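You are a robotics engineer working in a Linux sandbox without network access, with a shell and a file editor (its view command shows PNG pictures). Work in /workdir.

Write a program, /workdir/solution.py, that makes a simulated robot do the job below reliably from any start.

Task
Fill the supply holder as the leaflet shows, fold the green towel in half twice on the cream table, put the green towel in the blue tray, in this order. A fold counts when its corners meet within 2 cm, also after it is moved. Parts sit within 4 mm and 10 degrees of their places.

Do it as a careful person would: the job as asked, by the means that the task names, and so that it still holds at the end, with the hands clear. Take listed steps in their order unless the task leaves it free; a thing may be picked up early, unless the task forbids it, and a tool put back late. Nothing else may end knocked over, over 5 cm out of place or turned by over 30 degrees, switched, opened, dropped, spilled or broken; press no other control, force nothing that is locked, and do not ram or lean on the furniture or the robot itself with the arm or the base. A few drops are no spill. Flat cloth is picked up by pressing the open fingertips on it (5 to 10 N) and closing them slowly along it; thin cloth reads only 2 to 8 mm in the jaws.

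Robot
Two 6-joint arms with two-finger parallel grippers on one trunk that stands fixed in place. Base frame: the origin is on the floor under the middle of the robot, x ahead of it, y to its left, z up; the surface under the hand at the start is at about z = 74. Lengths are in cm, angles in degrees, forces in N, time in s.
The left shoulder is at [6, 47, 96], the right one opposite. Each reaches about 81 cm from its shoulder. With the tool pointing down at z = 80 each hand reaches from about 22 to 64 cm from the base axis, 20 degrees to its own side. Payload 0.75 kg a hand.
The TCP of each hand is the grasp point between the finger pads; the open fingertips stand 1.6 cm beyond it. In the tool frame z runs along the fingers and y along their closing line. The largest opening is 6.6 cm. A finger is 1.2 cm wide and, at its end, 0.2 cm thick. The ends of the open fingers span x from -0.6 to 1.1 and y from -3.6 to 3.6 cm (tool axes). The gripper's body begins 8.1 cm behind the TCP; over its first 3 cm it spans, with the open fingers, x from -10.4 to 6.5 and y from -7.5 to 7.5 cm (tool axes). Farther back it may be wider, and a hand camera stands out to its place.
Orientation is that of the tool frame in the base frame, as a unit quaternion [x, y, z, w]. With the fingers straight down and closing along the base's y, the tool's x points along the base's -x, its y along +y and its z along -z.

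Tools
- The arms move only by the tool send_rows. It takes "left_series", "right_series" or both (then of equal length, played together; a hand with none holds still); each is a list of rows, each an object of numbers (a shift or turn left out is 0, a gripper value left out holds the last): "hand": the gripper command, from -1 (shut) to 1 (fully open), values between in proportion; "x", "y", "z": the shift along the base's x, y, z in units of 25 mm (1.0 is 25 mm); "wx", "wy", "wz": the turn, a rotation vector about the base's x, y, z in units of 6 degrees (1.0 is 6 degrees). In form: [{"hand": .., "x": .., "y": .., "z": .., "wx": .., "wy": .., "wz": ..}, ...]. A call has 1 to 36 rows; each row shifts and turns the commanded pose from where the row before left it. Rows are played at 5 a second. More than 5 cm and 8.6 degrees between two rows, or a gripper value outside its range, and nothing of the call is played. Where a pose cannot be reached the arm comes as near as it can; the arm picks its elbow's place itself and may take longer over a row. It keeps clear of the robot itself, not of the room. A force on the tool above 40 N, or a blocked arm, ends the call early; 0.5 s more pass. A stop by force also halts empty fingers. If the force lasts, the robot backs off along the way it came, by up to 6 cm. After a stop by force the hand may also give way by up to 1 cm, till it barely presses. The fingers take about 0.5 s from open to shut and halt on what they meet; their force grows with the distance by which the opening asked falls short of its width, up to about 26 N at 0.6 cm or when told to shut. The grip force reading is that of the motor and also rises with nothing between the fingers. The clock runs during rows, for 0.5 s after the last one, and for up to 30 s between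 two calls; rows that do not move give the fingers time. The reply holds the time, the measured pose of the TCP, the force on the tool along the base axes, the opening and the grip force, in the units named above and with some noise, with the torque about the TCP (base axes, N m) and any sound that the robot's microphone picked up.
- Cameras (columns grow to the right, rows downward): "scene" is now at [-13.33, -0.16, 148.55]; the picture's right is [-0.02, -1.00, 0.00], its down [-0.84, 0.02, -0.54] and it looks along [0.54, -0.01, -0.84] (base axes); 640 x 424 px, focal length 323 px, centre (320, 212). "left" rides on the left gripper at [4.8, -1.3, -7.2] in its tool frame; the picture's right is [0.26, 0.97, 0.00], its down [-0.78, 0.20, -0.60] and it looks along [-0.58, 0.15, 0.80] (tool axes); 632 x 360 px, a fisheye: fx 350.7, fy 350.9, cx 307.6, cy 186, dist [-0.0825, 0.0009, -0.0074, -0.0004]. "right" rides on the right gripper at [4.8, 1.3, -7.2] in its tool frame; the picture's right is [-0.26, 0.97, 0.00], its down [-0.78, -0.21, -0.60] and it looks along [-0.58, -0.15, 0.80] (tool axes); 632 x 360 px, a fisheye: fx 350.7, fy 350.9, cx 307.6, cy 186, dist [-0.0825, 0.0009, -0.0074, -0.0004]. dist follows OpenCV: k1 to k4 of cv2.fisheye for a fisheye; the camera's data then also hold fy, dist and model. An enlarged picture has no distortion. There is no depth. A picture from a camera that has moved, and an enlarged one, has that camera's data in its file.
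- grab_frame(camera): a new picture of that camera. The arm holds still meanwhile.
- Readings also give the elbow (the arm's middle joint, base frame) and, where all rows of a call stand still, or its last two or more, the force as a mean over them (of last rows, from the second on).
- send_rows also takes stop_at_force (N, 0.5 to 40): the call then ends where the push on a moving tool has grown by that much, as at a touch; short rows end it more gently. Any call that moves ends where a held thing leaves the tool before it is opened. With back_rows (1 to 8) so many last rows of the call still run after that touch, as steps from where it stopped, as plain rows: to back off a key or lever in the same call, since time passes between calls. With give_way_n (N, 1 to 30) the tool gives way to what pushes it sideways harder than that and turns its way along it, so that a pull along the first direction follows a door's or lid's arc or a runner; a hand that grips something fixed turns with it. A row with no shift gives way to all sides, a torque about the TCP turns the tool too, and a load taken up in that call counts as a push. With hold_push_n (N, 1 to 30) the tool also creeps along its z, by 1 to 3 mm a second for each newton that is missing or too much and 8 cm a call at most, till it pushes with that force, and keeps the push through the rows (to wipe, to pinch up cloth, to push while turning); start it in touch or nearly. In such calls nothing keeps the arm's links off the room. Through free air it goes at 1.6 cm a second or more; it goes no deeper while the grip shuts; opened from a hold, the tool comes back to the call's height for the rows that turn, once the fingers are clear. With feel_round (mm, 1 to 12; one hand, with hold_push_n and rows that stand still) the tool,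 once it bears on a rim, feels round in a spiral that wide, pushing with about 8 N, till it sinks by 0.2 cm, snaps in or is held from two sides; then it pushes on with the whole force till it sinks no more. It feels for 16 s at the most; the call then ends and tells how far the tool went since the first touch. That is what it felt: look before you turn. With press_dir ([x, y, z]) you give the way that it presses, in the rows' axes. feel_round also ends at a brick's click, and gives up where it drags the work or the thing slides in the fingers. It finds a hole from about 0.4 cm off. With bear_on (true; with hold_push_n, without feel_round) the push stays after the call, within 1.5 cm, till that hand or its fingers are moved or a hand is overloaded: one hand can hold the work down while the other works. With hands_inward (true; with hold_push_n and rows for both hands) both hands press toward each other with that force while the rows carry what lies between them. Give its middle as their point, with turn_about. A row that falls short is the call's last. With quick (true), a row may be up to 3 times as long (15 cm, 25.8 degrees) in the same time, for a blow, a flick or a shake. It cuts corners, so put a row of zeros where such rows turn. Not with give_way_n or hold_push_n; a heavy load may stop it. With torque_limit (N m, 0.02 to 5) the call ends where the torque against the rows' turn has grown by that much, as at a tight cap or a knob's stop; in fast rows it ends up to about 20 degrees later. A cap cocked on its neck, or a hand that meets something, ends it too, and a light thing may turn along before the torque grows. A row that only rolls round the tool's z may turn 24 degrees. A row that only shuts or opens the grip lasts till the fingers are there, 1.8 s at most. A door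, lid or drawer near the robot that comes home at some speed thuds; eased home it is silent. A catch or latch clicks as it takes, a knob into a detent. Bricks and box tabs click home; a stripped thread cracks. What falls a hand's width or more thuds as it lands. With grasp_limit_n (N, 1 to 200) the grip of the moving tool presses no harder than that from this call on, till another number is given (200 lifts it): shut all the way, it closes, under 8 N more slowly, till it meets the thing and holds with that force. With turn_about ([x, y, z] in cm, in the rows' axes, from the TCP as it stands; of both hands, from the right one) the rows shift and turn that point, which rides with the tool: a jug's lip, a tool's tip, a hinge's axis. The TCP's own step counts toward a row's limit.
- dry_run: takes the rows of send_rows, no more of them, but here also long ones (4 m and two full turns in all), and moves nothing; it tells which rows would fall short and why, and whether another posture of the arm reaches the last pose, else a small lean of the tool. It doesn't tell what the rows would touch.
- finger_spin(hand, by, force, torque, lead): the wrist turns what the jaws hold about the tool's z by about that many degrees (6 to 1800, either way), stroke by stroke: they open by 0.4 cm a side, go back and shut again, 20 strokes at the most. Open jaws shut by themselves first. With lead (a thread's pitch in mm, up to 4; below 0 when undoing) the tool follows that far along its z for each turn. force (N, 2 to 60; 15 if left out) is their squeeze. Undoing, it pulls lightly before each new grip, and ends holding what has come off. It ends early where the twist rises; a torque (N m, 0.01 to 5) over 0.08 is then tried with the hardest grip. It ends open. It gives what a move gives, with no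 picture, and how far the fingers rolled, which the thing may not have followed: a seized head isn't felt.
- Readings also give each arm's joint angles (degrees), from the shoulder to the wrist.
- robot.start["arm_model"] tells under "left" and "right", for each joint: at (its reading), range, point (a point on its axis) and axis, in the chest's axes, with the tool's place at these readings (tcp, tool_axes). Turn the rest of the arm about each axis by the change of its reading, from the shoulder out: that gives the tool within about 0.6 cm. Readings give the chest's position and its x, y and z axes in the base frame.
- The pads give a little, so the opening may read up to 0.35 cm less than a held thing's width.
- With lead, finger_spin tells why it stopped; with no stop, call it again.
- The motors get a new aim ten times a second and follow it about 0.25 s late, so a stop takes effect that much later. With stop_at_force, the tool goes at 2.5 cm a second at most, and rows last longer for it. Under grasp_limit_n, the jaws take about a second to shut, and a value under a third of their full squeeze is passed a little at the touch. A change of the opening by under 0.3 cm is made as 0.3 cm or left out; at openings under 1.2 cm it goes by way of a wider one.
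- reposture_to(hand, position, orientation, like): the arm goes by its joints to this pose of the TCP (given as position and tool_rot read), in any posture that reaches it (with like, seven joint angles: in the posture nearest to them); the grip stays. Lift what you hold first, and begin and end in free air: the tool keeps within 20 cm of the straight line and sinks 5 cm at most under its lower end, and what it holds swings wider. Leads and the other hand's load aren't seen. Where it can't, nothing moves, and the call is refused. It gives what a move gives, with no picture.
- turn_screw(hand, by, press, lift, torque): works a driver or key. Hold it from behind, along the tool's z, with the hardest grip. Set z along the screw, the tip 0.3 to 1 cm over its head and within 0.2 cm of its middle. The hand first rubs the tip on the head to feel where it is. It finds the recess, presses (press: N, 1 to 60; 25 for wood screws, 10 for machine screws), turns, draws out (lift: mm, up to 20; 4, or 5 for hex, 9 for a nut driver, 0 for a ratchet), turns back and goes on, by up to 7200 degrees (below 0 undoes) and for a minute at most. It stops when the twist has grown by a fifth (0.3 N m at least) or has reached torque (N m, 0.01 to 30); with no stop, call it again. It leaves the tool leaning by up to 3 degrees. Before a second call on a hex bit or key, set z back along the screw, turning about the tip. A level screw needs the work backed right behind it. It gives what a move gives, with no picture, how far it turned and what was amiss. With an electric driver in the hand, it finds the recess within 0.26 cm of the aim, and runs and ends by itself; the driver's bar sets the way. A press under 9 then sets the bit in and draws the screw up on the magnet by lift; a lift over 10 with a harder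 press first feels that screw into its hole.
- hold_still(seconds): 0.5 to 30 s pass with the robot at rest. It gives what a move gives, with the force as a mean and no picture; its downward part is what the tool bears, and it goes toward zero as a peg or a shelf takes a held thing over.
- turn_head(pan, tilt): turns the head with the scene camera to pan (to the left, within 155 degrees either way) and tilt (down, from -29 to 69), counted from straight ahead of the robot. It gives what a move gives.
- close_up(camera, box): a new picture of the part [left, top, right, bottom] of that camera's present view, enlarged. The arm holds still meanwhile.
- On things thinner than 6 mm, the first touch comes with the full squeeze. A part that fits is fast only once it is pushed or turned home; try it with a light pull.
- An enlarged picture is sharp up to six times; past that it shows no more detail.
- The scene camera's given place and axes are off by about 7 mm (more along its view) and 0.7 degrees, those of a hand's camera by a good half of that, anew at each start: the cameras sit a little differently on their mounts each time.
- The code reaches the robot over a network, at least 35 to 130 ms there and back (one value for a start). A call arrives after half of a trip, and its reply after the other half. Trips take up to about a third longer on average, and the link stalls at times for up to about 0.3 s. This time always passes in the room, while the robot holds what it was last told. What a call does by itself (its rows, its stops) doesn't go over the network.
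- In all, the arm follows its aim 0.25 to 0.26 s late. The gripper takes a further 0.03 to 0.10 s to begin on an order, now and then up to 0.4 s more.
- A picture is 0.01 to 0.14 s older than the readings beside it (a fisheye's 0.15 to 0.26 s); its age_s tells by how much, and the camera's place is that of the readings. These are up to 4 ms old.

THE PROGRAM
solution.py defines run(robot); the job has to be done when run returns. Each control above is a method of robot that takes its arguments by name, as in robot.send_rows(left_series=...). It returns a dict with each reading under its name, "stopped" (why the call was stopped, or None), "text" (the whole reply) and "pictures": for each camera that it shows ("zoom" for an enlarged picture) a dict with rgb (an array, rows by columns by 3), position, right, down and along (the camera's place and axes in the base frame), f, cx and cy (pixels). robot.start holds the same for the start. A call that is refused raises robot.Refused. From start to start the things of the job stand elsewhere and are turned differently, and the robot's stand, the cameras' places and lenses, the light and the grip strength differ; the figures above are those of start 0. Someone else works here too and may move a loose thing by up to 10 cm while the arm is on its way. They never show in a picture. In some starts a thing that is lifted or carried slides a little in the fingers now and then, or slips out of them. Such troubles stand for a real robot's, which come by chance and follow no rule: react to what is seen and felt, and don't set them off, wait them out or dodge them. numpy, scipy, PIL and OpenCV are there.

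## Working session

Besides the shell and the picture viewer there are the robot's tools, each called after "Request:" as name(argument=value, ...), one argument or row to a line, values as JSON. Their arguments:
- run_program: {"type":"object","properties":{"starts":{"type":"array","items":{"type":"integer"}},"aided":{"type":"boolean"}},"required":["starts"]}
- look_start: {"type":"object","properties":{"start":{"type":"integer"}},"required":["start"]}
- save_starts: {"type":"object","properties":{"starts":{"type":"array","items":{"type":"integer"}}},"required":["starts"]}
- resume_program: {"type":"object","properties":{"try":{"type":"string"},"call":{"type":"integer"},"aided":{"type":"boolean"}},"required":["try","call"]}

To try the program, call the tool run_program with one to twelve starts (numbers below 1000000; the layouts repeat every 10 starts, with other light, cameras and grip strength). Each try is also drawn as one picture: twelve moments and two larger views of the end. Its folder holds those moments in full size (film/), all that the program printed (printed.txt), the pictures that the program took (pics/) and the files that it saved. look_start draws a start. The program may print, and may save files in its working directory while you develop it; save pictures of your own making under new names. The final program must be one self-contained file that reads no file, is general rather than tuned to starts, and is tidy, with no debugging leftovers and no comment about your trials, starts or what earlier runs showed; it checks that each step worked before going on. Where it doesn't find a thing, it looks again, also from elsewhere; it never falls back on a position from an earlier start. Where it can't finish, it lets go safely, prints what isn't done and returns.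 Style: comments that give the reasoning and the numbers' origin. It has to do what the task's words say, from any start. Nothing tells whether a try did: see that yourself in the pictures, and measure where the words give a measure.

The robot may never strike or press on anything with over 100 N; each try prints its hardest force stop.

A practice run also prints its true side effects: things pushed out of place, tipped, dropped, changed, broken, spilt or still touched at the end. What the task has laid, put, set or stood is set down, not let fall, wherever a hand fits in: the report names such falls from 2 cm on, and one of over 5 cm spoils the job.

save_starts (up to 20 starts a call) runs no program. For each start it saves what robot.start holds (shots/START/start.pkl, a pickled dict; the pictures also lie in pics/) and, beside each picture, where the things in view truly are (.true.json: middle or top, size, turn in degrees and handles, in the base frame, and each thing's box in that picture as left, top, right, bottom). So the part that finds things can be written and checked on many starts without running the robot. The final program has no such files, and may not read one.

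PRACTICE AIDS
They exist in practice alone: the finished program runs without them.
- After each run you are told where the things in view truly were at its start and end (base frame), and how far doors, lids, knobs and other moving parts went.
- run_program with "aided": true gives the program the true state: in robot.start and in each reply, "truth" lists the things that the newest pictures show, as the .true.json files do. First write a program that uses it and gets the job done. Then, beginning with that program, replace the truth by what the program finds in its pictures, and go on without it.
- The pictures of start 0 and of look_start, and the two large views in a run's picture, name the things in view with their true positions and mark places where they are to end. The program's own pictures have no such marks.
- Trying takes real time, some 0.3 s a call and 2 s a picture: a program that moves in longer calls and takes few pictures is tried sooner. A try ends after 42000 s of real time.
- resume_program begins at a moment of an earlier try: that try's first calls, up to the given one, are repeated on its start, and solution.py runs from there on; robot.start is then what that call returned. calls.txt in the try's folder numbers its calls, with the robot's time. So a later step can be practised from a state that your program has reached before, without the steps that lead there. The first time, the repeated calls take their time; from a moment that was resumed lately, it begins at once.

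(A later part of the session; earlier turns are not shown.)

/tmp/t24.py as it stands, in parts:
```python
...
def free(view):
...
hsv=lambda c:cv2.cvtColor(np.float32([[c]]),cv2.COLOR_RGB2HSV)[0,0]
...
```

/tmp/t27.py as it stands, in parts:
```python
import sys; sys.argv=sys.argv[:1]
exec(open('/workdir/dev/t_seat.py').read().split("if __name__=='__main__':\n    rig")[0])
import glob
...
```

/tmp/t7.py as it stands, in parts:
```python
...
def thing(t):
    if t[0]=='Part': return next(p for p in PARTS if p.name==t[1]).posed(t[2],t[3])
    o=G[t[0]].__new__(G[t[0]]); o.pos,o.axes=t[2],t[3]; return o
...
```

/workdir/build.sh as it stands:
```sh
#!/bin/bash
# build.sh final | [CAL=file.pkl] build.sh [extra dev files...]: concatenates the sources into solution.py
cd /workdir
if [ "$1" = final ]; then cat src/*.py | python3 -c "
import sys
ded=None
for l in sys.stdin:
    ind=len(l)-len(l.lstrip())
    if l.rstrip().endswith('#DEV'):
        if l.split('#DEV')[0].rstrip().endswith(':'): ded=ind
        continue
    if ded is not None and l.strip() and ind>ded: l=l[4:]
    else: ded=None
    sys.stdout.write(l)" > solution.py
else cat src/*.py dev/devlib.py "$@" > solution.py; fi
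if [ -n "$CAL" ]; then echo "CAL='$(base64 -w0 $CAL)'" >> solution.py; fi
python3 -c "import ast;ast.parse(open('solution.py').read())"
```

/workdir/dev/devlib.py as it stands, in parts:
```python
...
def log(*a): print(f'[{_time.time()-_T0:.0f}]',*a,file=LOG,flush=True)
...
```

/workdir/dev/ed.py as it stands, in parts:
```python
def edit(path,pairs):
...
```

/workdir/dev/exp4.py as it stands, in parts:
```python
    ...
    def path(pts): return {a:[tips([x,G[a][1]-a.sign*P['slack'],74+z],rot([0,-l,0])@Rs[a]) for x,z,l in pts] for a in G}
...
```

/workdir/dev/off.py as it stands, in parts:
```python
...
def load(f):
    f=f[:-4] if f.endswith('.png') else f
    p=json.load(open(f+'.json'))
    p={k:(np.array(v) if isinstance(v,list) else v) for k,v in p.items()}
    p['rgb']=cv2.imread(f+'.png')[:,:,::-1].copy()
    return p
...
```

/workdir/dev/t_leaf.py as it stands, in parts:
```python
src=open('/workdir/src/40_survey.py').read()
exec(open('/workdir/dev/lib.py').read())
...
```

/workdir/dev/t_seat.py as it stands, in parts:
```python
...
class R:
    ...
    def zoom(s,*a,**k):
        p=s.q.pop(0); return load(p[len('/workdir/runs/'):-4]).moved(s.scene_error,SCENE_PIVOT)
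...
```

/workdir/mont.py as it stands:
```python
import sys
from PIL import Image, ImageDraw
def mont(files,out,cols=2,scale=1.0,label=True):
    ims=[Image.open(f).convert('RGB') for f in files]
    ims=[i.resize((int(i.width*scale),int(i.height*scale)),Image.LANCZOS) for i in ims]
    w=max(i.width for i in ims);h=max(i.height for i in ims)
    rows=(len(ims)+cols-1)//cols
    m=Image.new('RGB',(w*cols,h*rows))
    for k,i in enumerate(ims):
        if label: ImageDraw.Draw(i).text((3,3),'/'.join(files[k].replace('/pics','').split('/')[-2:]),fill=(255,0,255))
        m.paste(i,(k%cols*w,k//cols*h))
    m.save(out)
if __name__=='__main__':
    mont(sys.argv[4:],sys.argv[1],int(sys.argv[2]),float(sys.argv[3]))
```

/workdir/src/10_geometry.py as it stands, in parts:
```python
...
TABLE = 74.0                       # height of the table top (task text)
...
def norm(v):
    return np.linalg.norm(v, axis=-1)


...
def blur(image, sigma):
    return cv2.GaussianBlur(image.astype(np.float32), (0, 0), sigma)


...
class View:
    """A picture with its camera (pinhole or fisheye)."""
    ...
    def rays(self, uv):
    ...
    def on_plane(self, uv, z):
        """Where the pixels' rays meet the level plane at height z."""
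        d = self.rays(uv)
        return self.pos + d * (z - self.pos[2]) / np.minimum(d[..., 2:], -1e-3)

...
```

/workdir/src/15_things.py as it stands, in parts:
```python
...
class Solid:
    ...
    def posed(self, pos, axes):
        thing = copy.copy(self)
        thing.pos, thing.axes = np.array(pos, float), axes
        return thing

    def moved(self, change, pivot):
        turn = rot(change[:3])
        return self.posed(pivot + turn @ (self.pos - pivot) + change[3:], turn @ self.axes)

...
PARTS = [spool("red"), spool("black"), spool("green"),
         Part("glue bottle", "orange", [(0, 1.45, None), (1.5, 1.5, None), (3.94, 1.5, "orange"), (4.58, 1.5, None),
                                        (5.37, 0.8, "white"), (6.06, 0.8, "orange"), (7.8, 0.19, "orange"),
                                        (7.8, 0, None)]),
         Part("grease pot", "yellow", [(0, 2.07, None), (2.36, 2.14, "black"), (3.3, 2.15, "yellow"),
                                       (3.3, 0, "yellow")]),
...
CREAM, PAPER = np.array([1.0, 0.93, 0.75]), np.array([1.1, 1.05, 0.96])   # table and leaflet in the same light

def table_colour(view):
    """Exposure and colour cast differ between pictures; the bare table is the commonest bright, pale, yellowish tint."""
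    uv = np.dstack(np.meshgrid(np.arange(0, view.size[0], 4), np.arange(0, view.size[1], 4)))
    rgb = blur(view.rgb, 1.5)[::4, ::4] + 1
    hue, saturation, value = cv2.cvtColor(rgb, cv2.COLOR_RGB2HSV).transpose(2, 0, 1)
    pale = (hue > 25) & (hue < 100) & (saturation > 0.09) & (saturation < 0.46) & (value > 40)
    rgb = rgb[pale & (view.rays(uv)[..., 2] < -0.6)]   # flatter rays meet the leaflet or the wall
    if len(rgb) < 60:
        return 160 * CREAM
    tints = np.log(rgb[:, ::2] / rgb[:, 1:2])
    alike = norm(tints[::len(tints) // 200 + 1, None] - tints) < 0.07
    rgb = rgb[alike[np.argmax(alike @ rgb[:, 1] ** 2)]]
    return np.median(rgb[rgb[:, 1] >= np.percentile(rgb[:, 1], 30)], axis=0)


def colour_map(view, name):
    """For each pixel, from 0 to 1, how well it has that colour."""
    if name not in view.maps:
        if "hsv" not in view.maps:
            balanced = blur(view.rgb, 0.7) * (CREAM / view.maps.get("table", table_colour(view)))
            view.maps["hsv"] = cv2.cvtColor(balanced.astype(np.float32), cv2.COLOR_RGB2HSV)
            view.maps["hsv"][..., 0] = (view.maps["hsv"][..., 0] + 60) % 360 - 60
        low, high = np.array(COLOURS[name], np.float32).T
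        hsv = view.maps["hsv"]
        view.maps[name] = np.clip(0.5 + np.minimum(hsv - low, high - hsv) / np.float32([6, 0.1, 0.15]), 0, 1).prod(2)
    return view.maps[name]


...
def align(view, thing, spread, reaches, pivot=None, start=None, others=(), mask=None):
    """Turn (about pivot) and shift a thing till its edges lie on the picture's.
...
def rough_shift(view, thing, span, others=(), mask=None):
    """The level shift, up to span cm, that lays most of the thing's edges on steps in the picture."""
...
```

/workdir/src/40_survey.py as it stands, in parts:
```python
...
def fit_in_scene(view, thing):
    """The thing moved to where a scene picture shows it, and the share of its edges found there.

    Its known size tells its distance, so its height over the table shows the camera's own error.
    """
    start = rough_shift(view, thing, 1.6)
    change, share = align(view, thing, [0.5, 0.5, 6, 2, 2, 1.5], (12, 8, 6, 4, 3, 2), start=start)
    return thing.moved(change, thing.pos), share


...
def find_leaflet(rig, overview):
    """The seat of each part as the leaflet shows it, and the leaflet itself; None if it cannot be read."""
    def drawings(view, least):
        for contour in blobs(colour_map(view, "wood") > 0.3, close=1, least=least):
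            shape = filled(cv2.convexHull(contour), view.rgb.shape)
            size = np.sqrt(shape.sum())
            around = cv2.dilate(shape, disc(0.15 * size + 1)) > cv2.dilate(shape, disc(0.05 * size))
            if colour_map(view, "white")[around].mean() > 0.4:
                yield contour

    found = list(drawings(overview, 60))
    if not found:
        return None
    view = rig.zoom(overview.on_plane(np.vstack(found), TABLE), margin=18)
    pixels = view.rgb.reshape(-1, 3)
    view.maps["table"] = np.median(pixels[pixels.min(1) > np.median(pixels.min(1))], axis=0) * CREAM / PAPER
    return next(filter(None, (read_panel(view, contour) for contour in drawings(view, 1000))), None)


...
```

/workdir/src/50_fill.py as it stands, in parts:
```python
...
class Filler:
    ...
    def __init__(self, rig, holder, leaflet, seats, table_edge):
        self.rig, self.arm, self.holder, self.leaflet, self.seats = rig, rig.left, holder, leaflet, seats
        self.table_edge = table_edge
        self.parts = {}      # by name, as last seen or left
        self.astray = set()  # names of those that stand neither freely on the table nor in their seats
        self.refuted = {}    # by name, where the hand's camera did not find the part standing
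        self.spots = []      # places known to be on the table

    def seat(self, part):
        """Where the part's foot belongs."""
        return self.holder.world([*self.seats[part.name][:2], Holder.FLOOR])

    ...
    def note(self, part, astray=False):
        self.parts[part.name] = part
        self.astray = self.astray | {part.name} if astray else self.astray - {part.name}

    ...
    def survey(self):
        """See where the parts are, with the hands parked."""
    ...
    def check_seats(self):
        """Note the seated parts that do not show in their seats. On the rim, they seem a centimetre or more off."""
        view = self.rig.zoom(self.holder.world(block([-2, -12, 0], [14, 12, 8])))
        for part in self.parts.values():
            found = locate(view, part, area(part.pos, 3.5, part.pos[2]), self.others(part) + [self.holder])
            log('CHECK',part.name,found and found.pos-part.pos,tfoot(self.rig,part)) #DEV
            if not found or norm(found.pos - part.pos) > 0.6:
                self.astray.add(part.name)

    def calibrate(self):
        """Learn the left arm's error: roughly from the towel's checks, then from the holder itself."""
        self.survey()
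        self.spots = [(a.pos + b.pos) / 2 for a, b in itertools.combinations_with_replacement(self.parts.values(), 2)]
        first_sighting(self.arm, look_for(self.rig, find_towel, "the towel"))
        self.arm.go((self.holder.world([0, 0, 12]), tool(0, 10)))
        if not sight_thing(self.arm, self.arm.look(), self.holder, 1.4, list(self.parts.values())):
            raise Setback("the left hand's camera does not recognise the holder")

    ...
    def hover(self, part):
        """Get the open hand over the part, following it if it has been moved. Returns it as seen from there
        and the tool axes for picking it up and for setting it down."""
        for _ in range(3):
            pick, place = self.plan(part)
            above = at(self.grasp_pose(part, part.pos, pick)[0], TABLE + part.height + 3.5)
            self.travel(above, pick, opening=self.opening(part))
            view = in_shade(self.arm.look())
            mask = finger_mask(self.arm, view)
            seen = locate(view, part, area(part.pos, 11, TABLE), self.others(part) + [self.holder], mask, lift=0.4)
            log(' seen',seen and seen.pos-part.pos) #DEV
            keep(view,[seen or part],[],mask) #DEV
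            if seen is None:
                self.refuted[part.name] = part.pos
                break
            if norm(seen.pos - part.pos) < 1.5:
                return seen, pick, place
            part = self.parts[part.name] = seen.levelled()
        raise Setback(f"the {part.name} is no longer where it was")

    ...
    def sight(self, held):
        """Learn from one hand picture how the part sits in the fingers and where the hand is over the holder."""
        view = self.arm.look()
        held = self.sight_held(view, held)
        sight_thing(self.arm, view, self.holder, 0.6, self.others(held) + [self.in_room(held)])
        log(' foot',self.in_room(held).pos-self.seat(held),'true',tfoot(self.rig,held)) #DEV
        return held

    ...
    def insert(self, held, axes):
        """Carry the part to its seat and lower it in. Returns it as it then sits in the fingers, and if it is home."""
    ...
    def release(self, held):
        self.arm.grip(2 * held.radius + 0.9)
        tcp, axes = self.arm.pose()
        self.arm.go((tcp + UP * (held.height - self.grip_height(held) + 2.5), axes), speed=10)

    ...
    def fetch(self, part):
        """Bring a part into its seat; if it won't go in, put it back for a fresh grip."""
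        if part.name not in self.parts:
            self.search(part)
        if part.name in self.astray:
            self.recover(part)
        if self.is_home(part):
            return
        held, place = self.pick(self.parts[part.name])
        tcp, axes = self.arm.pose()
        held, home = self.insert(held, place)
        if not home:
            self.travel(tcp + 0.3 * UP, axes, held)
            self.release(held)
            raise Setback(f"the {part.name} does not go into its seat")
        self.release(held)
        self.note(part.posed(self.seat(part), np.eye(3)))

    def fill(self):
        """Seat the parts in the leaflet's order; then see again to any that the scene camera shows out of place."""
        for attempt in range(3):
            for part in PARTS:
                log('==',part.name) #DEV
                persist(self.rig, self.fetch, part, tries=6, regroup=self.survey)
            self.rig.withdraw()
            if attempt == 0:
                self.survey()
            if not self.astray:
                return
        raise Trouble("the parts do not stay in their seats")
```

```bash
cd /workdir && grep -n -E 'grip|SETBACK|TROUBLE|==' runs/091_start423/log.txt | head; ls runs/091_start42*/log.txt | wc -l; tail -5 runs/091_start420/solution.py; grep -n SKIP_FILL runs/091_start420/solution.py; grep -c 'grip' runs/091_start4*/log.txt; wc -l runs/091_start4*/calls.txt
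```

```text
14:[85] == red spool
18:[119]  grip 4.26 [ 0.03  0.1  -0.07]
25:[160] SETBACK the red spool does not go into its seat
35:[218]  grip 4.31 [-0.22 -0.04 -0.09]
56:[307] == black spool
60:[336]  grip 4.31 [ 0.11  0.28 -0.  ]
62:[343] SETBACK the black spool is not in the fingers
74:[384] SETBACK cannot find the black spool standing upright
86:[447] SETBACK cannot find the black spool standing upright
98:[498] SETBACK cannot find the black spool standing upright
10
        if once('hide'): s.parts.pop(('black spool','glue bottle')[k])
    Filler.lower,Filler.insert,Filler.survey=lower,insert,survey_
    def stop(s): raise Trouble('fill only')
    Folder.first_fold=stop
    _run(robot)
1757:        if not SKIP_FILL: #DEV
1828:SKIP_FILL=False
1845:    global SKIP_FILL; SKIP_FILL=True
runs/091_start420/log.txt:0
runs/091_start421/log.txt:1
runs/091_start422/log.txt:0
runs/091_start423/log.txt:3
runs/091_start424/log.txt:0
runs/091_start425/log.txt:0
runs/091_start426/log.txt:0
runs/091_start427/log.txt:0
runs/091_start428/log.txt:0
runs/091_start429/log.txt:0
runs/091_start432/log.txt:0
runs/091_start437/log.txt:0
  197 runs/091_start420/calls.txt
   92 runs/091_start421/calls.txt
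  197 runs/091_start422/calls.txt
  130 runs/091_start423/calls.txt
  197 runs/091_start424/calls.txt
  197 runs/091_start425/calls.txt
  194 runs/091_start426/calls.txt
  197 runs/091_start427/calls.txt
  203 runs/091_start428/calls.txt
  197 runs/091_start429/calls.txt
  197 runs/091_start432/calls.txt
  191 runs/091_start437/calls.txt
 2189 total
```

```bash
cd /workdir && for r in 029 032 059; do f=$(ls runs/${r}_*/solution.py | head -1); echo "== $f $(ls -d runs/${r}_* | sed 's/.*start//' | tr '\n' ' ')"; grep -n -E 'grasp_limit_n|^GRIP|speed=1[0-9], opening=opening' $f | cut -c1-170 | head -6; done; for s in 443 445 446 448 449; do python3 - <<EOF
print(open('runs/096_start$s/calls.txt').read().count('\n'),end=' ')
EOF
done; ls runs/096_start443
```

```text
== runs/029_start101/solution.py 101 102 104 107 
982:GRIP = 15                          # N: holds the parts against the push into their seats and spares the bottle
1060:                              speed=17, opening=opening)
1117:        arm.grip(0, rows=5, grasp_limit_n=GRIP)
== runs/032_start102/solution.py 102 104 107 115 
979:GRIP = 20                          # N: holds the parts against the push into their seats and spares the bottle
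1057:                              speed=17, opening=opening)
1125:        arm.grip(0, rows=5, grasp_limit_n=GRIP)
== runs/059_start200/solution.py 200 201 202 203 
1075:GRIP = 20                          # N: holds the parts against the push into their seats and spares the bottle
1164:                              speed=17, opening=opening)
1219:        arm.grip(0, rows=5, grasp_limit_n=GRIP)
1350:        self.rig.call("send_rows", **{f"{arm.side}_series": rows + [{}] for arm in arms}, grasp_limit_n=200, **PRESS)
1366:        arm.go(tips(point, 5.5, axes), speed=17, opening=opening)
326 327 335 379 367 calls.txt
film
film.png
pics
printed.txt
solution.py
```

```bash
cd /workdir && python3 dev/t_seat.py 096_start448 111 207 231 | grep -v '^$'; P=runs/096_start; ls ${P}448/pics | grep png | sed -n '44,60p' | tr '\n' ' '; ls ${P}449/pics | grep png | tail -3; ls ${P}449/film ${P}446/pics | grep png | tail -32 | tr '\n' ' '; python3 mont.py /tmp/m.png 3 0.8 ${P}448/pics/199_left.png ${P}448/pics/207_zoom.png ${P}448/pics/210_left.png ${P}448/pics/215_left.png ${P}448/pics/231_zoom.png ${P}449/pics/234_zoom.png $(ls ${P}449/pics/*zoom.png | tail -2) $(ls ${P}446/pics/*zoom.png | tail -1)
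```

```text
[49.52 36.05 74.  ] -0.09884323864362651 [-0.11  0.    0.   -0.09  0.    0.1 ]
111 red spool [ 0.   -0.15  0.  ] 0.98 [ 0.04 -0.08  0.  ]
111 black spool [0. 0. 0.] 0.98 [0.03 0.07 0.  ]
111 green spool [ 3.65 -2.35  0.  ] 0.07 None
111 glue bottle [ 3.65 -0.65  0.  ] 0.05 None
111 grease pot [0.65 2.5  0.  ] 0.06 None
111 fuse jar [3.8 3.8 0. ] 0.01 None
207 red spool [ 0.15 -0.15  0.  ] 0.97 [ 0.04 -0.07  0.  ]
207 black spool [0. 0. 0.] 0.94 [0.03 0.07 0.  ]
207 green spool [0.2 0.  0. ] 0.95 [0.08 0.03 0.  ]
207 glue bottle [ 0.   -0.15  0.  ] 0.98 [ 0.09 -0.01  0.  ]
207 grease pot [0.2 0.  0. ] 0.8 [ 0.06 -0.01  0.  ]
207 fuse jar [-0.35  0.15  0.  ] 1.0 None
231 red spool [ 0.15 -0.15  0.  ] 0.97 [ 0.04 -0.07  0.  ]
231 black spool [0.  0.2 0. ] 0.96 [0.03 0.07 0.  ]
231 green spool [0.2 0.  0. ] 0.95 [0.08 0.03 0.  ]
231 glue bottle [0. 0. 0.] 0.98 [ 0.09 -0.01  0.  ]
231 grease pot [0.15 0.   0.  ] 0.82 [ 0.06 -0.01  0.  ]
231 fuse jar [3.8 3.8 0. ] 0.01 None
210_left.png 215_left.png 231_zoom.png 232_zoom.png 235_left.png 243_left.png 251_left.png 259_zoom.png 260_zoom.png 263_right.png 266_right.png 269_right.png 270_zoom.png 273_right.png 274_zoom.png 277_right.png 278_zoom.png 406_zoom.png
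407_zoom.png
408_zoom.png
300_zoom.png 307_zoom.png 308_zoom.png 309_zoom.png 310_zoom.png 312_zoom.png 322_right.png 325_right.png 327_zoom.png 328_zoom.png 329_zoom.png 336_zoom.png 354_zoom.png 355_zoom.png 364_zoom.png 365_zoom.png 371_zoom.png 372_zoom.png 373_zoom.png 374_zoom.png 00_0s.png 01_22s.png 02_47s.png 03_71s.png 04_106s.png 05_146s.png 06_182s.png 07_226s.png 08_282s.png 09_350s.png 10_434s.png 11_518s.png 
```

View /tmp/m.png

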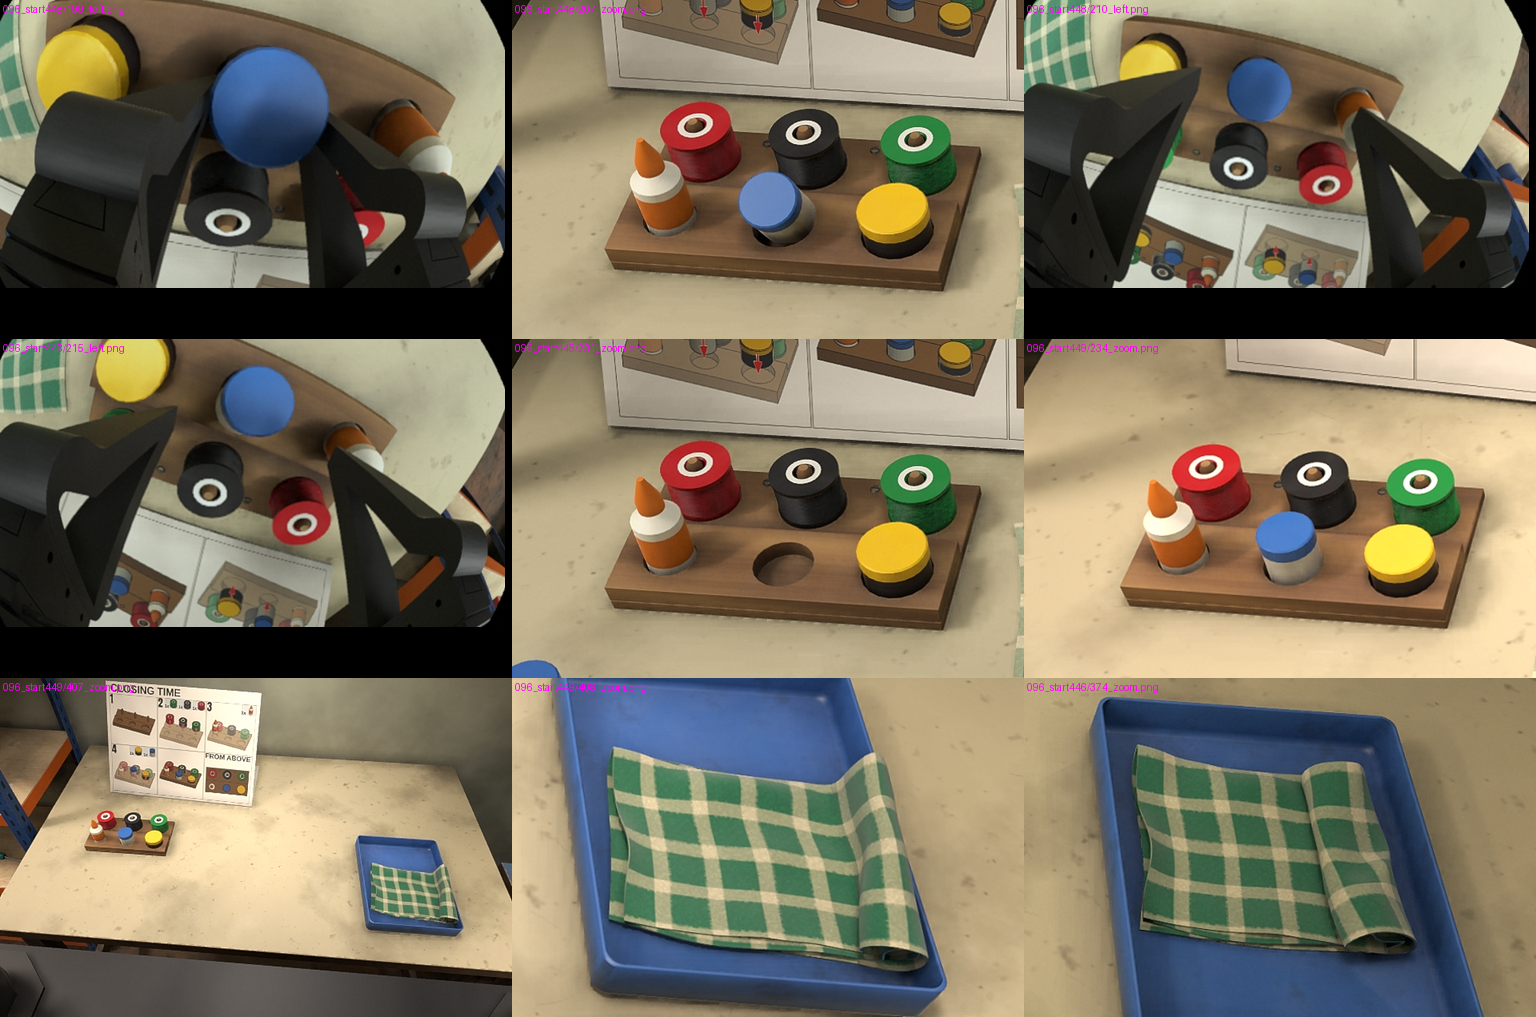

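```bash
cd /workdir && P=runs/096_start446/pics; ls $P | grep png | sed -n '46,100p' | sed 's/.png//' | tr '\n' ' '; python3 - <<'EOF'
import glob,json,numpy as np,cv2,os
fs=[p for p in sorted(glob.glob('/workdir/runs/096_start446/pics/*_zoom.png')) if int(os.path.basename(p)[:3])>235]
print([ (os.path.basename(p)[:3],round(json.load(open(p[:-3]+'json'))['f'])) for p in fs])
EOF
```

```text
210_zoom 213_right 216_right 218_right 219_zoom 223_right 224_zoom 227_right 228_zoom 231_left 232_zoom 234_right 235_zoom 253_zoom 254_zoom 274_zoom 275_zoom 279_zoom 293_zoom 300_zoom 307_zoom 308_zoom 309_zoom 310_zoom 312_zoom 322_right 325_right 327_zoom 328_zoom 329_zoom 336_zoom 354_zoom 355_zoom 364_zoom 365_zoom 371_zoom 372_zoom 373_zoom 374_zoom [('253', 481), ('254', 1117), ('274', 481), ('275', 1109), ('279', 1117), ('293', 1449), ('300', 1449), ('307', 481), ('308', 953), ('309', 481), ('310', 1603), ('312', 1679), ('327', 1162), ('328', 481), ('329', 1734), ('336', 1763), ('354', 481), ('355', 1734), ('364', 481), ('365', 1706), ('371', 481), ('372', 953), ('373', 481), ('374', 1734)]
```

```bash
cd /workdir && P=runs/096_start446/pics; python3 mont.py /tmp/m.png 3 0.85 $P/254_zoom.png $P/275_zoom.png $P/293_zoom.png $P/300_zoom.png $P/310_zoom.png $P/329_zoom.png $P/355_zoom.png $P/365_zoom.png $P/374_zoom.png
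```

```text
(no output)
```

View /tmp/m.png

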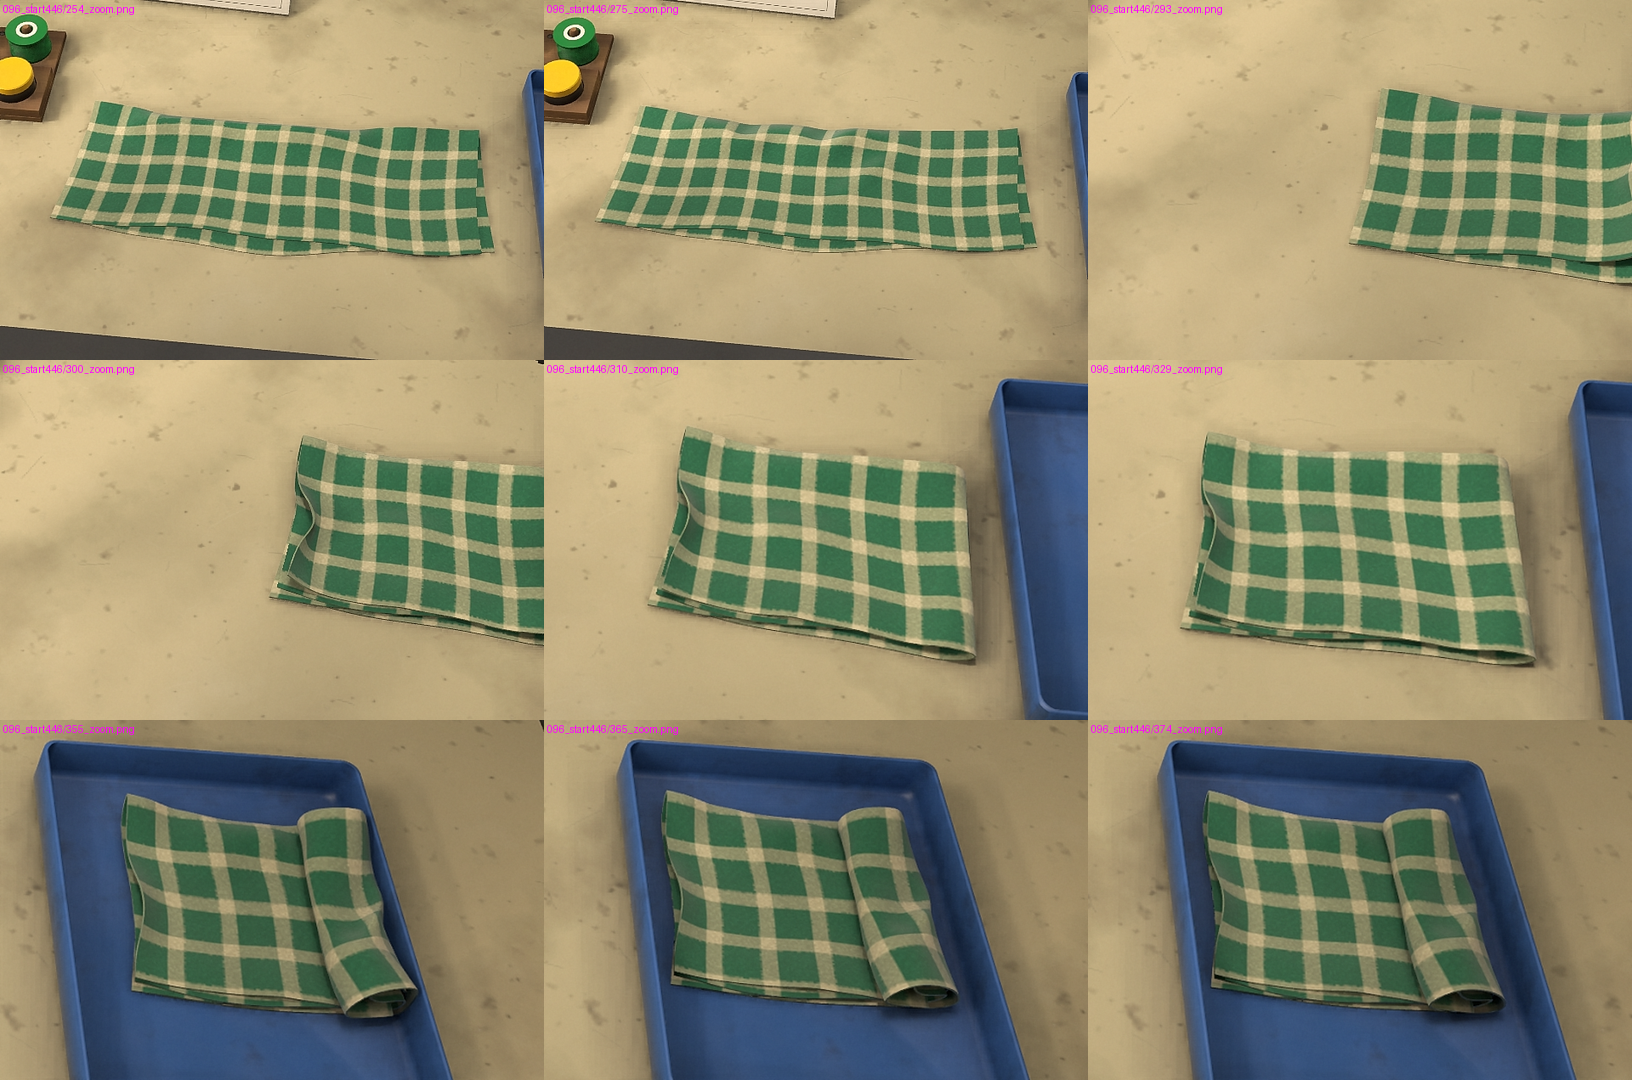

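```bash
cd /workdir && rm -rf /tmp/src_096 && cp -r src /tmp/src_096 && cat > /tmp/e20.py <<'EOF'
import sys; sys.path.insert(0,'/workdir/dev')
from ed import edit
edit('src/15_things.py',[
(('def table_colour(view):','def colour_map('),'''def table_colour(view):
    """Exposure and colour cast differ between pictures; the bare table is the commonest bright, pale tint."""
    uv = np.dstack(np.meshgrid(np.arange(0, view.size[0], 4), np.arange(0, view.size[1], 4)))
    rgb = blur(view.rgb, 1.5)[::4, ::4] + 1
    hue, saturation, value = cv2.cvtColor(rgb, cv2.COLOR_RGB2HSV).transpose(2, 0, 1)
    pale = (saturation < 0.46) & (value > 40) & (view.rays(uv)[..., 2] < -0.6)   # flatter rays meet the wall
    if pale.sum() < 60:
        return 160 * CREAM
    # Yellowish tints are preferred to the leaflet's white, but a cold cast turns the table white, too.
    weights = np.where((hue > 25) & (hue < 100) & (saturation > 0.09), 1, 0.3) * rgb[..., 1] ** 2
    rgb, tints = rgb[pale], np.log(rgb[pale][:, ::2] / rgb[pale][:, 1:2])
    alike = norm(tints[::len(tints) // 200 + 1, None] - tints) < 0.07
    rgb = rgb[alike[np.argmax(alike @ weights[pale])]]
    return np.median(rgb[rgb[:, 1] >= np.percentile(rgb[:, 1], 30)], axis=0)


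'''),
])
edit('src/40_survey.py',[
('''    start = rough_shift(view, thing, 1.6)
    change, share = align(view, thing, [0.5, 0.5, 6, 2, 2, 1.5], (12, 8, 6, 4, 3, 2), start=start)
    return thing.moved(change, thing.pos), share
''','''    sight, fits = thing.pos - view.pos, []
    for height in (0, -2, 2):   # that error reaches 2.5 cm, more than one fit draws in
        guess = thing.posed(thing.pos + sight * height / sight[2], thing.axes)
        start = rough_shift(view, guess, 1.6)
        change, share = align(view, guess, [0.5, 0.5, 6, 2, 2, 1.5], (12, 8, 6, 4, 3, 2), start=start)
        fits.append((guess.moved(change, guess.pos), share))
    return max(fits, key=lambda fit: fit[1])
'''),
('''    view = rig.zoom(overview.on_plane(np.vstack(found), TABLE), margin=18)
''','''    found = [contour for contour in found if len(contour) > 0.5 * len(found[0])]   # not the bottle's label
    view = rig.zoom(overview.on_plane(np.vstack(found), TABLE), margin=18)
'''),
])
edit('src/50_fill.py',[
('''        self.spots = []      # places known to be on the table
''','''        self.spots = []      # places known to be on the table
        self.seatings = []   # a name for each time that the hand's camera saw a part go home
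'''),
('''        """Note the seated parts that do not show in their seats. On the rim, they seem a centimetre or more off."""
''','''        """Note the seated parts that do not show in their seats; on the rim, they seem a centimetre or more off.
        For a part that has been seated anew, the hand's close view counts for more than this far one."""
'''),
('''            if not found or norm(found.pos - part.pos) > 0.6:
''','''            if (not found or norm(found.pos - part.pos) > 0.6) and self.seatings.count(part.name) < 2:
'''),
('''        self.release(held)
        self.note(part.posed(self.seat(part), np.eye(3)))
''','''        self.release(held)
        self.seatings.append(part.name)
        self.note(part.posed(self.seat(part), np.eye(3)))
'''),
('''        for attempt in range(3):
            for part in PARTS:''','''        for _ in range(3):
            for part in PARTS:'''),
('''            if attempt == 0:
                self.survey()
''','''            self.survey()
'''),
])
EOF
python3 /tmp/e20.py && ./build.sh && cat dev/ed.py && grep -n -A3 'def colour_map' src/15_things.py | head; (OMP_NUM_THREADS=1 python3 /tmp/t22.py 0 > /tmp/a0.txt &  OMP_NUM_THREADS=1 python3 /tmp/t22.py 1 > /tmp/a1.txt; wait);  cat /tmp/a0.txt /tmp/a1.txt | sort -k7 -n | head -6; grep -h -E '447|446' /tmp/a?.txt;  grep -h -v 'leaflet True' /tmp/a0.txt /tmp/a1.txt; python3 /tmp/t27.py | grep -v 'bad 0' | cut -c1-200;
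```

```text
def edit(path,pairs):
    s=open(path).read()
    for a,b in pairs:
        if isinstance(a,tuple):
            i=s.index(a[0]); j=s.index(a[1],i) if a[1] else len(s); s=s[:i]+b+s[j:]
        else:
            assert s.count(a)==1,(path,s.count(a),a); s=s.replace(a,b)
    open(path,'w').write(s)
213:def colour_map(view, name):
214-    """For each pixel, from 0 to 1, how well it has that colour."""
215-    if name not in view.maps:
216-        if "hsv" not in view.maps:
096_start443 h 0.87 z 74.3 t 0.73 z 73.8 roll -0.37 refit [0.08 0.02 0.02] 0.87 leaflet True
096_start444 h 0.87 z 73.5 t 0.73 z 72.2 roll -0.95 refit [0.13 0.05 0.03] 0.9 leaflet True
093_start413 h 0.88 z 74.7 t 0.74 z 74.4 roll -0.22 refit [0.06 0.02 0.02] 0.91 leaflet True
094_start403 h 0.88 z 73.0 t 0.74 z 72.6 roll -0.33 refit [0.09 0.   0.01] 0.86 leaflet True
095_start418 h 0.91 z 73.7 t 0.74 z 73.9 roll 0.18 refit [-0.    0.02  0.  ] 0.83 leaflet True
095_start419 h 0.87 z 72.8 t 0.74 z 72.5 roll -0.22 refit [ 0.1  -0.01  0.  ] 0.85 leaflet True
096_start446 h 0.91 z 73.1 t 0.83 z 72.8 roll -0.26 refit [ 0.2  -0.03  0.01] 0.83 leaflet False
096_start447 h 0.88 z 71.6 t 0.76 z 70.8 roll -0.58 refit [0.02 0.06 0.02] 0.81 leaflet True
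096_start446 h 0.91 z 73.1 t 0.83 z 72.8 roll -0.26 refit [ 0.2  -0.03  0.01] 0.83 leaflet False
447 61 hue [111. 122. 138.] sat [0.08 0.08 0.13] bad 4 ['055_left', '133_left', '140_left', '185_left']
```

Request:
save_starts(
  starts=[500,501,502,503,504,505,506,507,508,509,510,511,512,513,514,515,516,517,518,519],
)

```text
shots/500: start.pkl, pics/000_scene.true.json, pics/000_right.true.json, pics/000_left.true.json
shots/501: start.pkl, pics/000_scene.true.json, pics/000_right.true.json, pics/000_left.true.json
shots/502: start.pkl, pics/000_scene.true.json, pics/000_right.true.json, pics/000_left.true.json
shots/503: start.pkl, pics/000_scene.true.json, pics/000_right.true.json, pics/000_left.true.json
shots/504: start.pkl, pics/000_scene.true.json, pics/000_right.true.json, pics/000_left.true.json
shots/505: start.pkl, pics/000_scene.true.json, pics/000_right.true.json, pics/000_left.true.json
shots/506: start.pkl, pics/000_scene.true.json, pics/000_right.true.json, pics/000_left.true.json
shots/507: start.pkl, pics/000_scene.true.json, pics/000_right.true.json, pics/000_left.true.json
shots/508: start.pkl, pics/000_scene.true.json, pics/000_right.true.json, pics/000_left.true.json
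shots/509: start.pkl, pics/000_scene.true.json, pics/000_right.true.json, pics/000_left.true.json
shots/510: start.pkl, pics/000_scene.true.json, pics/000_right.true.json, pics/000_left.true.json
shots/511: start.pkl, pics/000_scene.true.json, pics/000_right.true.json, pics/000_left.true.json
shots/512: start.pkl, pics/000_scene.true.json, pics/000_right.true.json, pics/000_left.true.json
shots/513: start.pkl, pics/000_scene.true.json, pics/000_right.true.json, pics/000_left.true.json
shots/514: start.pkl, pics/000_scene.true.json, pics/000_right.true.json, pics/000_left.true.json
shots/515: start.pkl, pics/000_scene.true.json, pics/000_right.true.json, pics/000_left.true.json
shots/516: start.pkl, pics/000_scene.true.json, pics/000_right.true.json, pics/000_left.true.json
shots/517: start.pkl, pics/000_scene.true.json, pics/000_right.true.json, pics/000_left.true.json
shots/518: start.pkl, pics/000_scene.true.json, pics/000_right.true.json, pics/000_left.true.json
shots/519: start.pkl, pics/000_scene.true.json, pics/000_right.true.json, pics/000_left.true.json
```

```bash
cd /workdir && sed -i 's/for height in (0, -2, 2):   # that error reaches 2.5 cm, more than one fit draws in/for height in (0, -2.5, 2.5):   # that error reaches 3 cm, which is more than one fit draws in/' src/40_survey.py && ./build.sh && cat > /tmp/t28.py <<'EOF'
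exec(open('/tmp/t24.py').read().split('seen={}')[0])
for n in ('055','133','140','185','196','252'):
    v=load(f'096_start447/pics/{n}_left'); print(n,table_colour(v).round(),free(v).round())
import pickle
for d in sorted(glob.glob('/workdir/shots/*'),key=lambda d:int(os.path.basename(d))):
    st=pickle.load(open(d+'/start.pkl','rb')); o=[]
    for c in ('scene','left','right'):
        v=View(st['pictures'][c]); a=table_colour(v); h=hsv(a); o.append('%s h%3d s%.2f v%3d'%(c,*h)+(' !' if np.abs(np.log(a/free(v))).max()>.05 else '  '))
    print(os.path.basename(d),' | '.join(o))
EOF
python3 /tmp/t28.py
```

```text
055 [135. 121.  97.] [136. 146. 131.]
133 [141. 125. 103.] [169. 184. 173.]
140 [144. 127. 104.] [168. 182. 171.]
185 [111.  99.  86.] [159. 172. 162.]
196 [198. 214. 196.] [198. 214. 196.]
252 [193. 212. 197.] [193. 212. 197.]
0 scene h 43 s0.29 v205   | left h 50 s0.21 v224   | right h 48 s0.28 v242  
1 scene h 50 s0.18 v184   | left h 51 s0.17 v231   | right h 70 s0.17 v179  
2 scene h 37 s0.33 v214   | left h 41 s0.30 v242   | right h 46 s0.25 v218  
3 scene h 35 s0.33 v204   | left h 40 s0.27 v200   | right h 46 s0.24 v237  
4 scene h 47 s0.23 v237   | left h 68 s0.11 v255 ! | right h 63 s0.19 v223  
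5 scene h 53 s0.21 v196   | left h 42 s0.24 v212   | right h 53 s0.21 v245  
6 scene h 39 s0.32 v198   | left h 43 s0.27 v212   | right h 49 s0.25 v205  
7 scene h 45 s0.23 v240   | left h 71 s0.00 v255   | right h 67 s0.16 v235  
8 scene h 50 s0.22 v200   | left h 39 s0.33 v204   | right h 43 s0.30 v227  
9 scene h 35 s0.35 v233   | left h 37 s0.34 v214   | right h 42 s0.28 v194  
10 scene h 44 s0.28 v242   | left h 41 s0.30 v221   | right h 48 s0.25 v250  
11 scene h 43 s0.25 v226   | left h 41 s0.27 v201   | right h 51 s0.21 v229  
12 scene h 45 s0.25 v222   | left h 48 s0.18 v255   | right h 41 s0.30 v203  
13 scene h 48 s0.22 v199   | left h 41 s0.27 v218   | right h 54 s0.21 v239  
14 scene h 49 s0.22 v234   | left h 48 s0.24 v240   | right h 56 s0.23 v224  
15 scene h 47 s0.17 v197   | left h 48 s0.19 v186   | right h 56 s0.18 v216  
16 scene h 36 s0.34 v224   | left h 46 s0.21 v236   | right h 66 s0.16 v168  
17 scene h 44 s0.23 v250   | left h 55 s0.16 v255   | right h 50 s0.22 v247 !
18 scene h 56 s0.19 v191   | left h 45 s0.23 v249   | right h 52 s0.21 v182  
19 scene h 40 s0.28 v176   | left h 43 s0.24 v247   | right h 62 s0.19 v198  
500 scene h 45 s0.21 v222   | left h 36 s0.29 v200   | right h 45 s0.25 v246  
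501 scene h 40 s0.26 v212   | left h 46 s0.22 v229   | right h 49 s0.24 v204  
502 scene h 47 s0.16 v236   | left h 68 s0.07 v246   | right h 53 s0.15 v226  
503 scene h 48 s0.19 v205   | left h 47 s0.21 v182   | right h 58 s0.17 v215  
504 scene h 41 s0.28 v248   | left h 49 s0.23 v213   | right h 46 s0.30 v202  
505 scene h 51 s0.20 v247   | left h 51 s0.20 v238   | right h 74 s0.16 v231  
506 scene h 37 s0.29 v199   | left h 37 s0.29 v217   | right h 54 s0.22 v191  
507 scene h 48 s0.24 v225   | left h 47 s0.21 v239   | right h 52 s0.21 v253  
508 scene h 42 s0.26 v222   | left h 48 s0.22 v233   | right h 61 s0.22 v235  
509 scene h 51 s0.20 v211   | left h 46 s0.22 v219   | right h 70 s0.14 v235  
510 scene h 45 s0.26 v219   | left h 40 s0.31 v232   | right h 65 s0.19 v213  
511 scene h 38 s0.36 v227   | left h 40 s0.28 v234   | right h 50 s0.26 v207  
512 scene h 51 s0.18 v185   | left h 45 s0.19 v231   | right h 55 s0.16 v209  
513 scene h 41 s0.24 v224   | left h 41 s0.21 v247   | right h 40 s0.27 v218  
514 scene h 39 s0.36 v196   | left h 42 s0.35 v166   | right h 57 s0.25 v166  
515 scene h 45 s0.25 v214   | left h 50 s0.23 v168   | right h 59 s0.16 v254 !
516 scene h 49 s0.22 v194   | left h 39 s0.31 v192   | right h 62 s0.19 v178  
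517 scene h 42 s0.27 v200   | left h 64 s0.03 v255   | right h 53 s0.19 v225  
518 scene h 40 s0.11 v112   | left h 45 s0.26 v211   | right h 42 s0.27 v253  
519 scene h 41 s0.31 v231   | left h125 s0.12 v192   | right h 59 s0.23 v204  
```

```bash
cd /workdir && python3 mont.py /tmp/m.png 3 0.8 shots/517/pics/000_left.png shots/502/pics/000_left.png shots/519/pics/000_left.png shots/518/pics/000_scene.png shots/517/pics/000_scene.png shots/511/pics/000_scene.png
```

```text
(no output)
```

View /tmp/m.png

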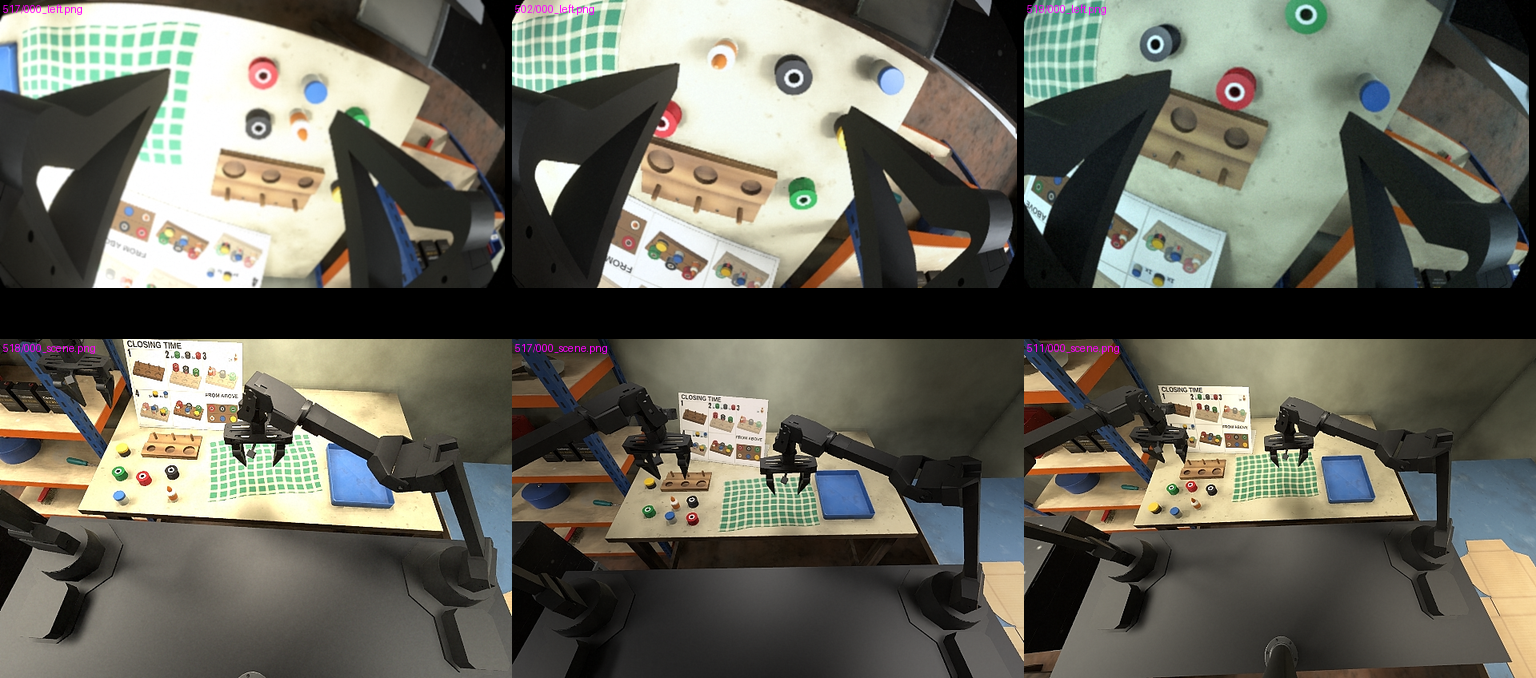

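Request:
save_starts(
  starts=[520,521,522,523,524,525,526,527,528,529,530,531,532,533,534,535,536,537,538,539],
)

```text
shots/520: start.pkl, pics/000_scene.true.json, pics/000_right.true.json, pics/000_left.true.json
shots/521: start.pkl, pics/000_scene.true.json, pics/000_right.true.json, pics/000_left.true.json
shots/522: start.pkl, pics/000_scene.true.json, pics/000_right.true.json, pics/000_left.true.json
shots/523: start.pkl, pics/000_scene.true.json, pics/000_right.true.json, pics/000_left.true.json
shots/524: start.pkl, pics/000_scene.true.json, pics/000_right.true.json, pics/000_left.true.json
shots/525: start.pkl, pics/000_scene.true.json, pics/000_right.true.json, pics/000_left.true.json
shots/526: start.pkl, pics/000_scene.true.json, pics/000_right.true.json, pics/000_left.true.json
shots/527: start.pkl, pics/000_scene.true.json, pics/000_right.true.json, pics/000_left.true.json
shots/528: start.pkl, pics/000_scene.true.json, pics/000_right.true.json, pics/000_left.true.json
shots/529: start.pkl, pics/000_scene.true.json, pics/000_right.true.json, pics/000_left.true.json
shots/530: start.pkl, pics/000_scene.true.json, pics/000_right.true.json, pics/000_left.true.json
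shots/531: start.pkl, pics/000_scene.true.json, pics/000_right.true.json, pics/000_left.true.json
shots/532: start.pkl, pics/000_scene.true.json, pics/000_right.true.json, pics/000_left.true.json
shots/533: start.pkl, pics/000_scene.true.json, pics/000_right.true.json, pics/000_left.true.json
shots/534: start.pkl, pics/000_scene.true.json, pics/000_right.true.json, pics/000_left.true.json
shots/535: start.pkl, pics/000_scene.true.json, pics/000_right.true.json, pics/000_left.true.json
shots/536: start.pkl, pics/000_scene.true.json, pics/000_right.true.json, pics/000_left.true.json
shots/537: start.pkl, pics/000_scene.true.json, pics/000_right.true.json, pics/000_left.true.json
shots/538: start.pkl, pics/000_scene.true.json, pics/000_right.true.json, pics/000_left.true.json
shots/539: start.pkl, pics/000_scene.true.json, pics/000_right.true.json, pics/000_left.true.json
```

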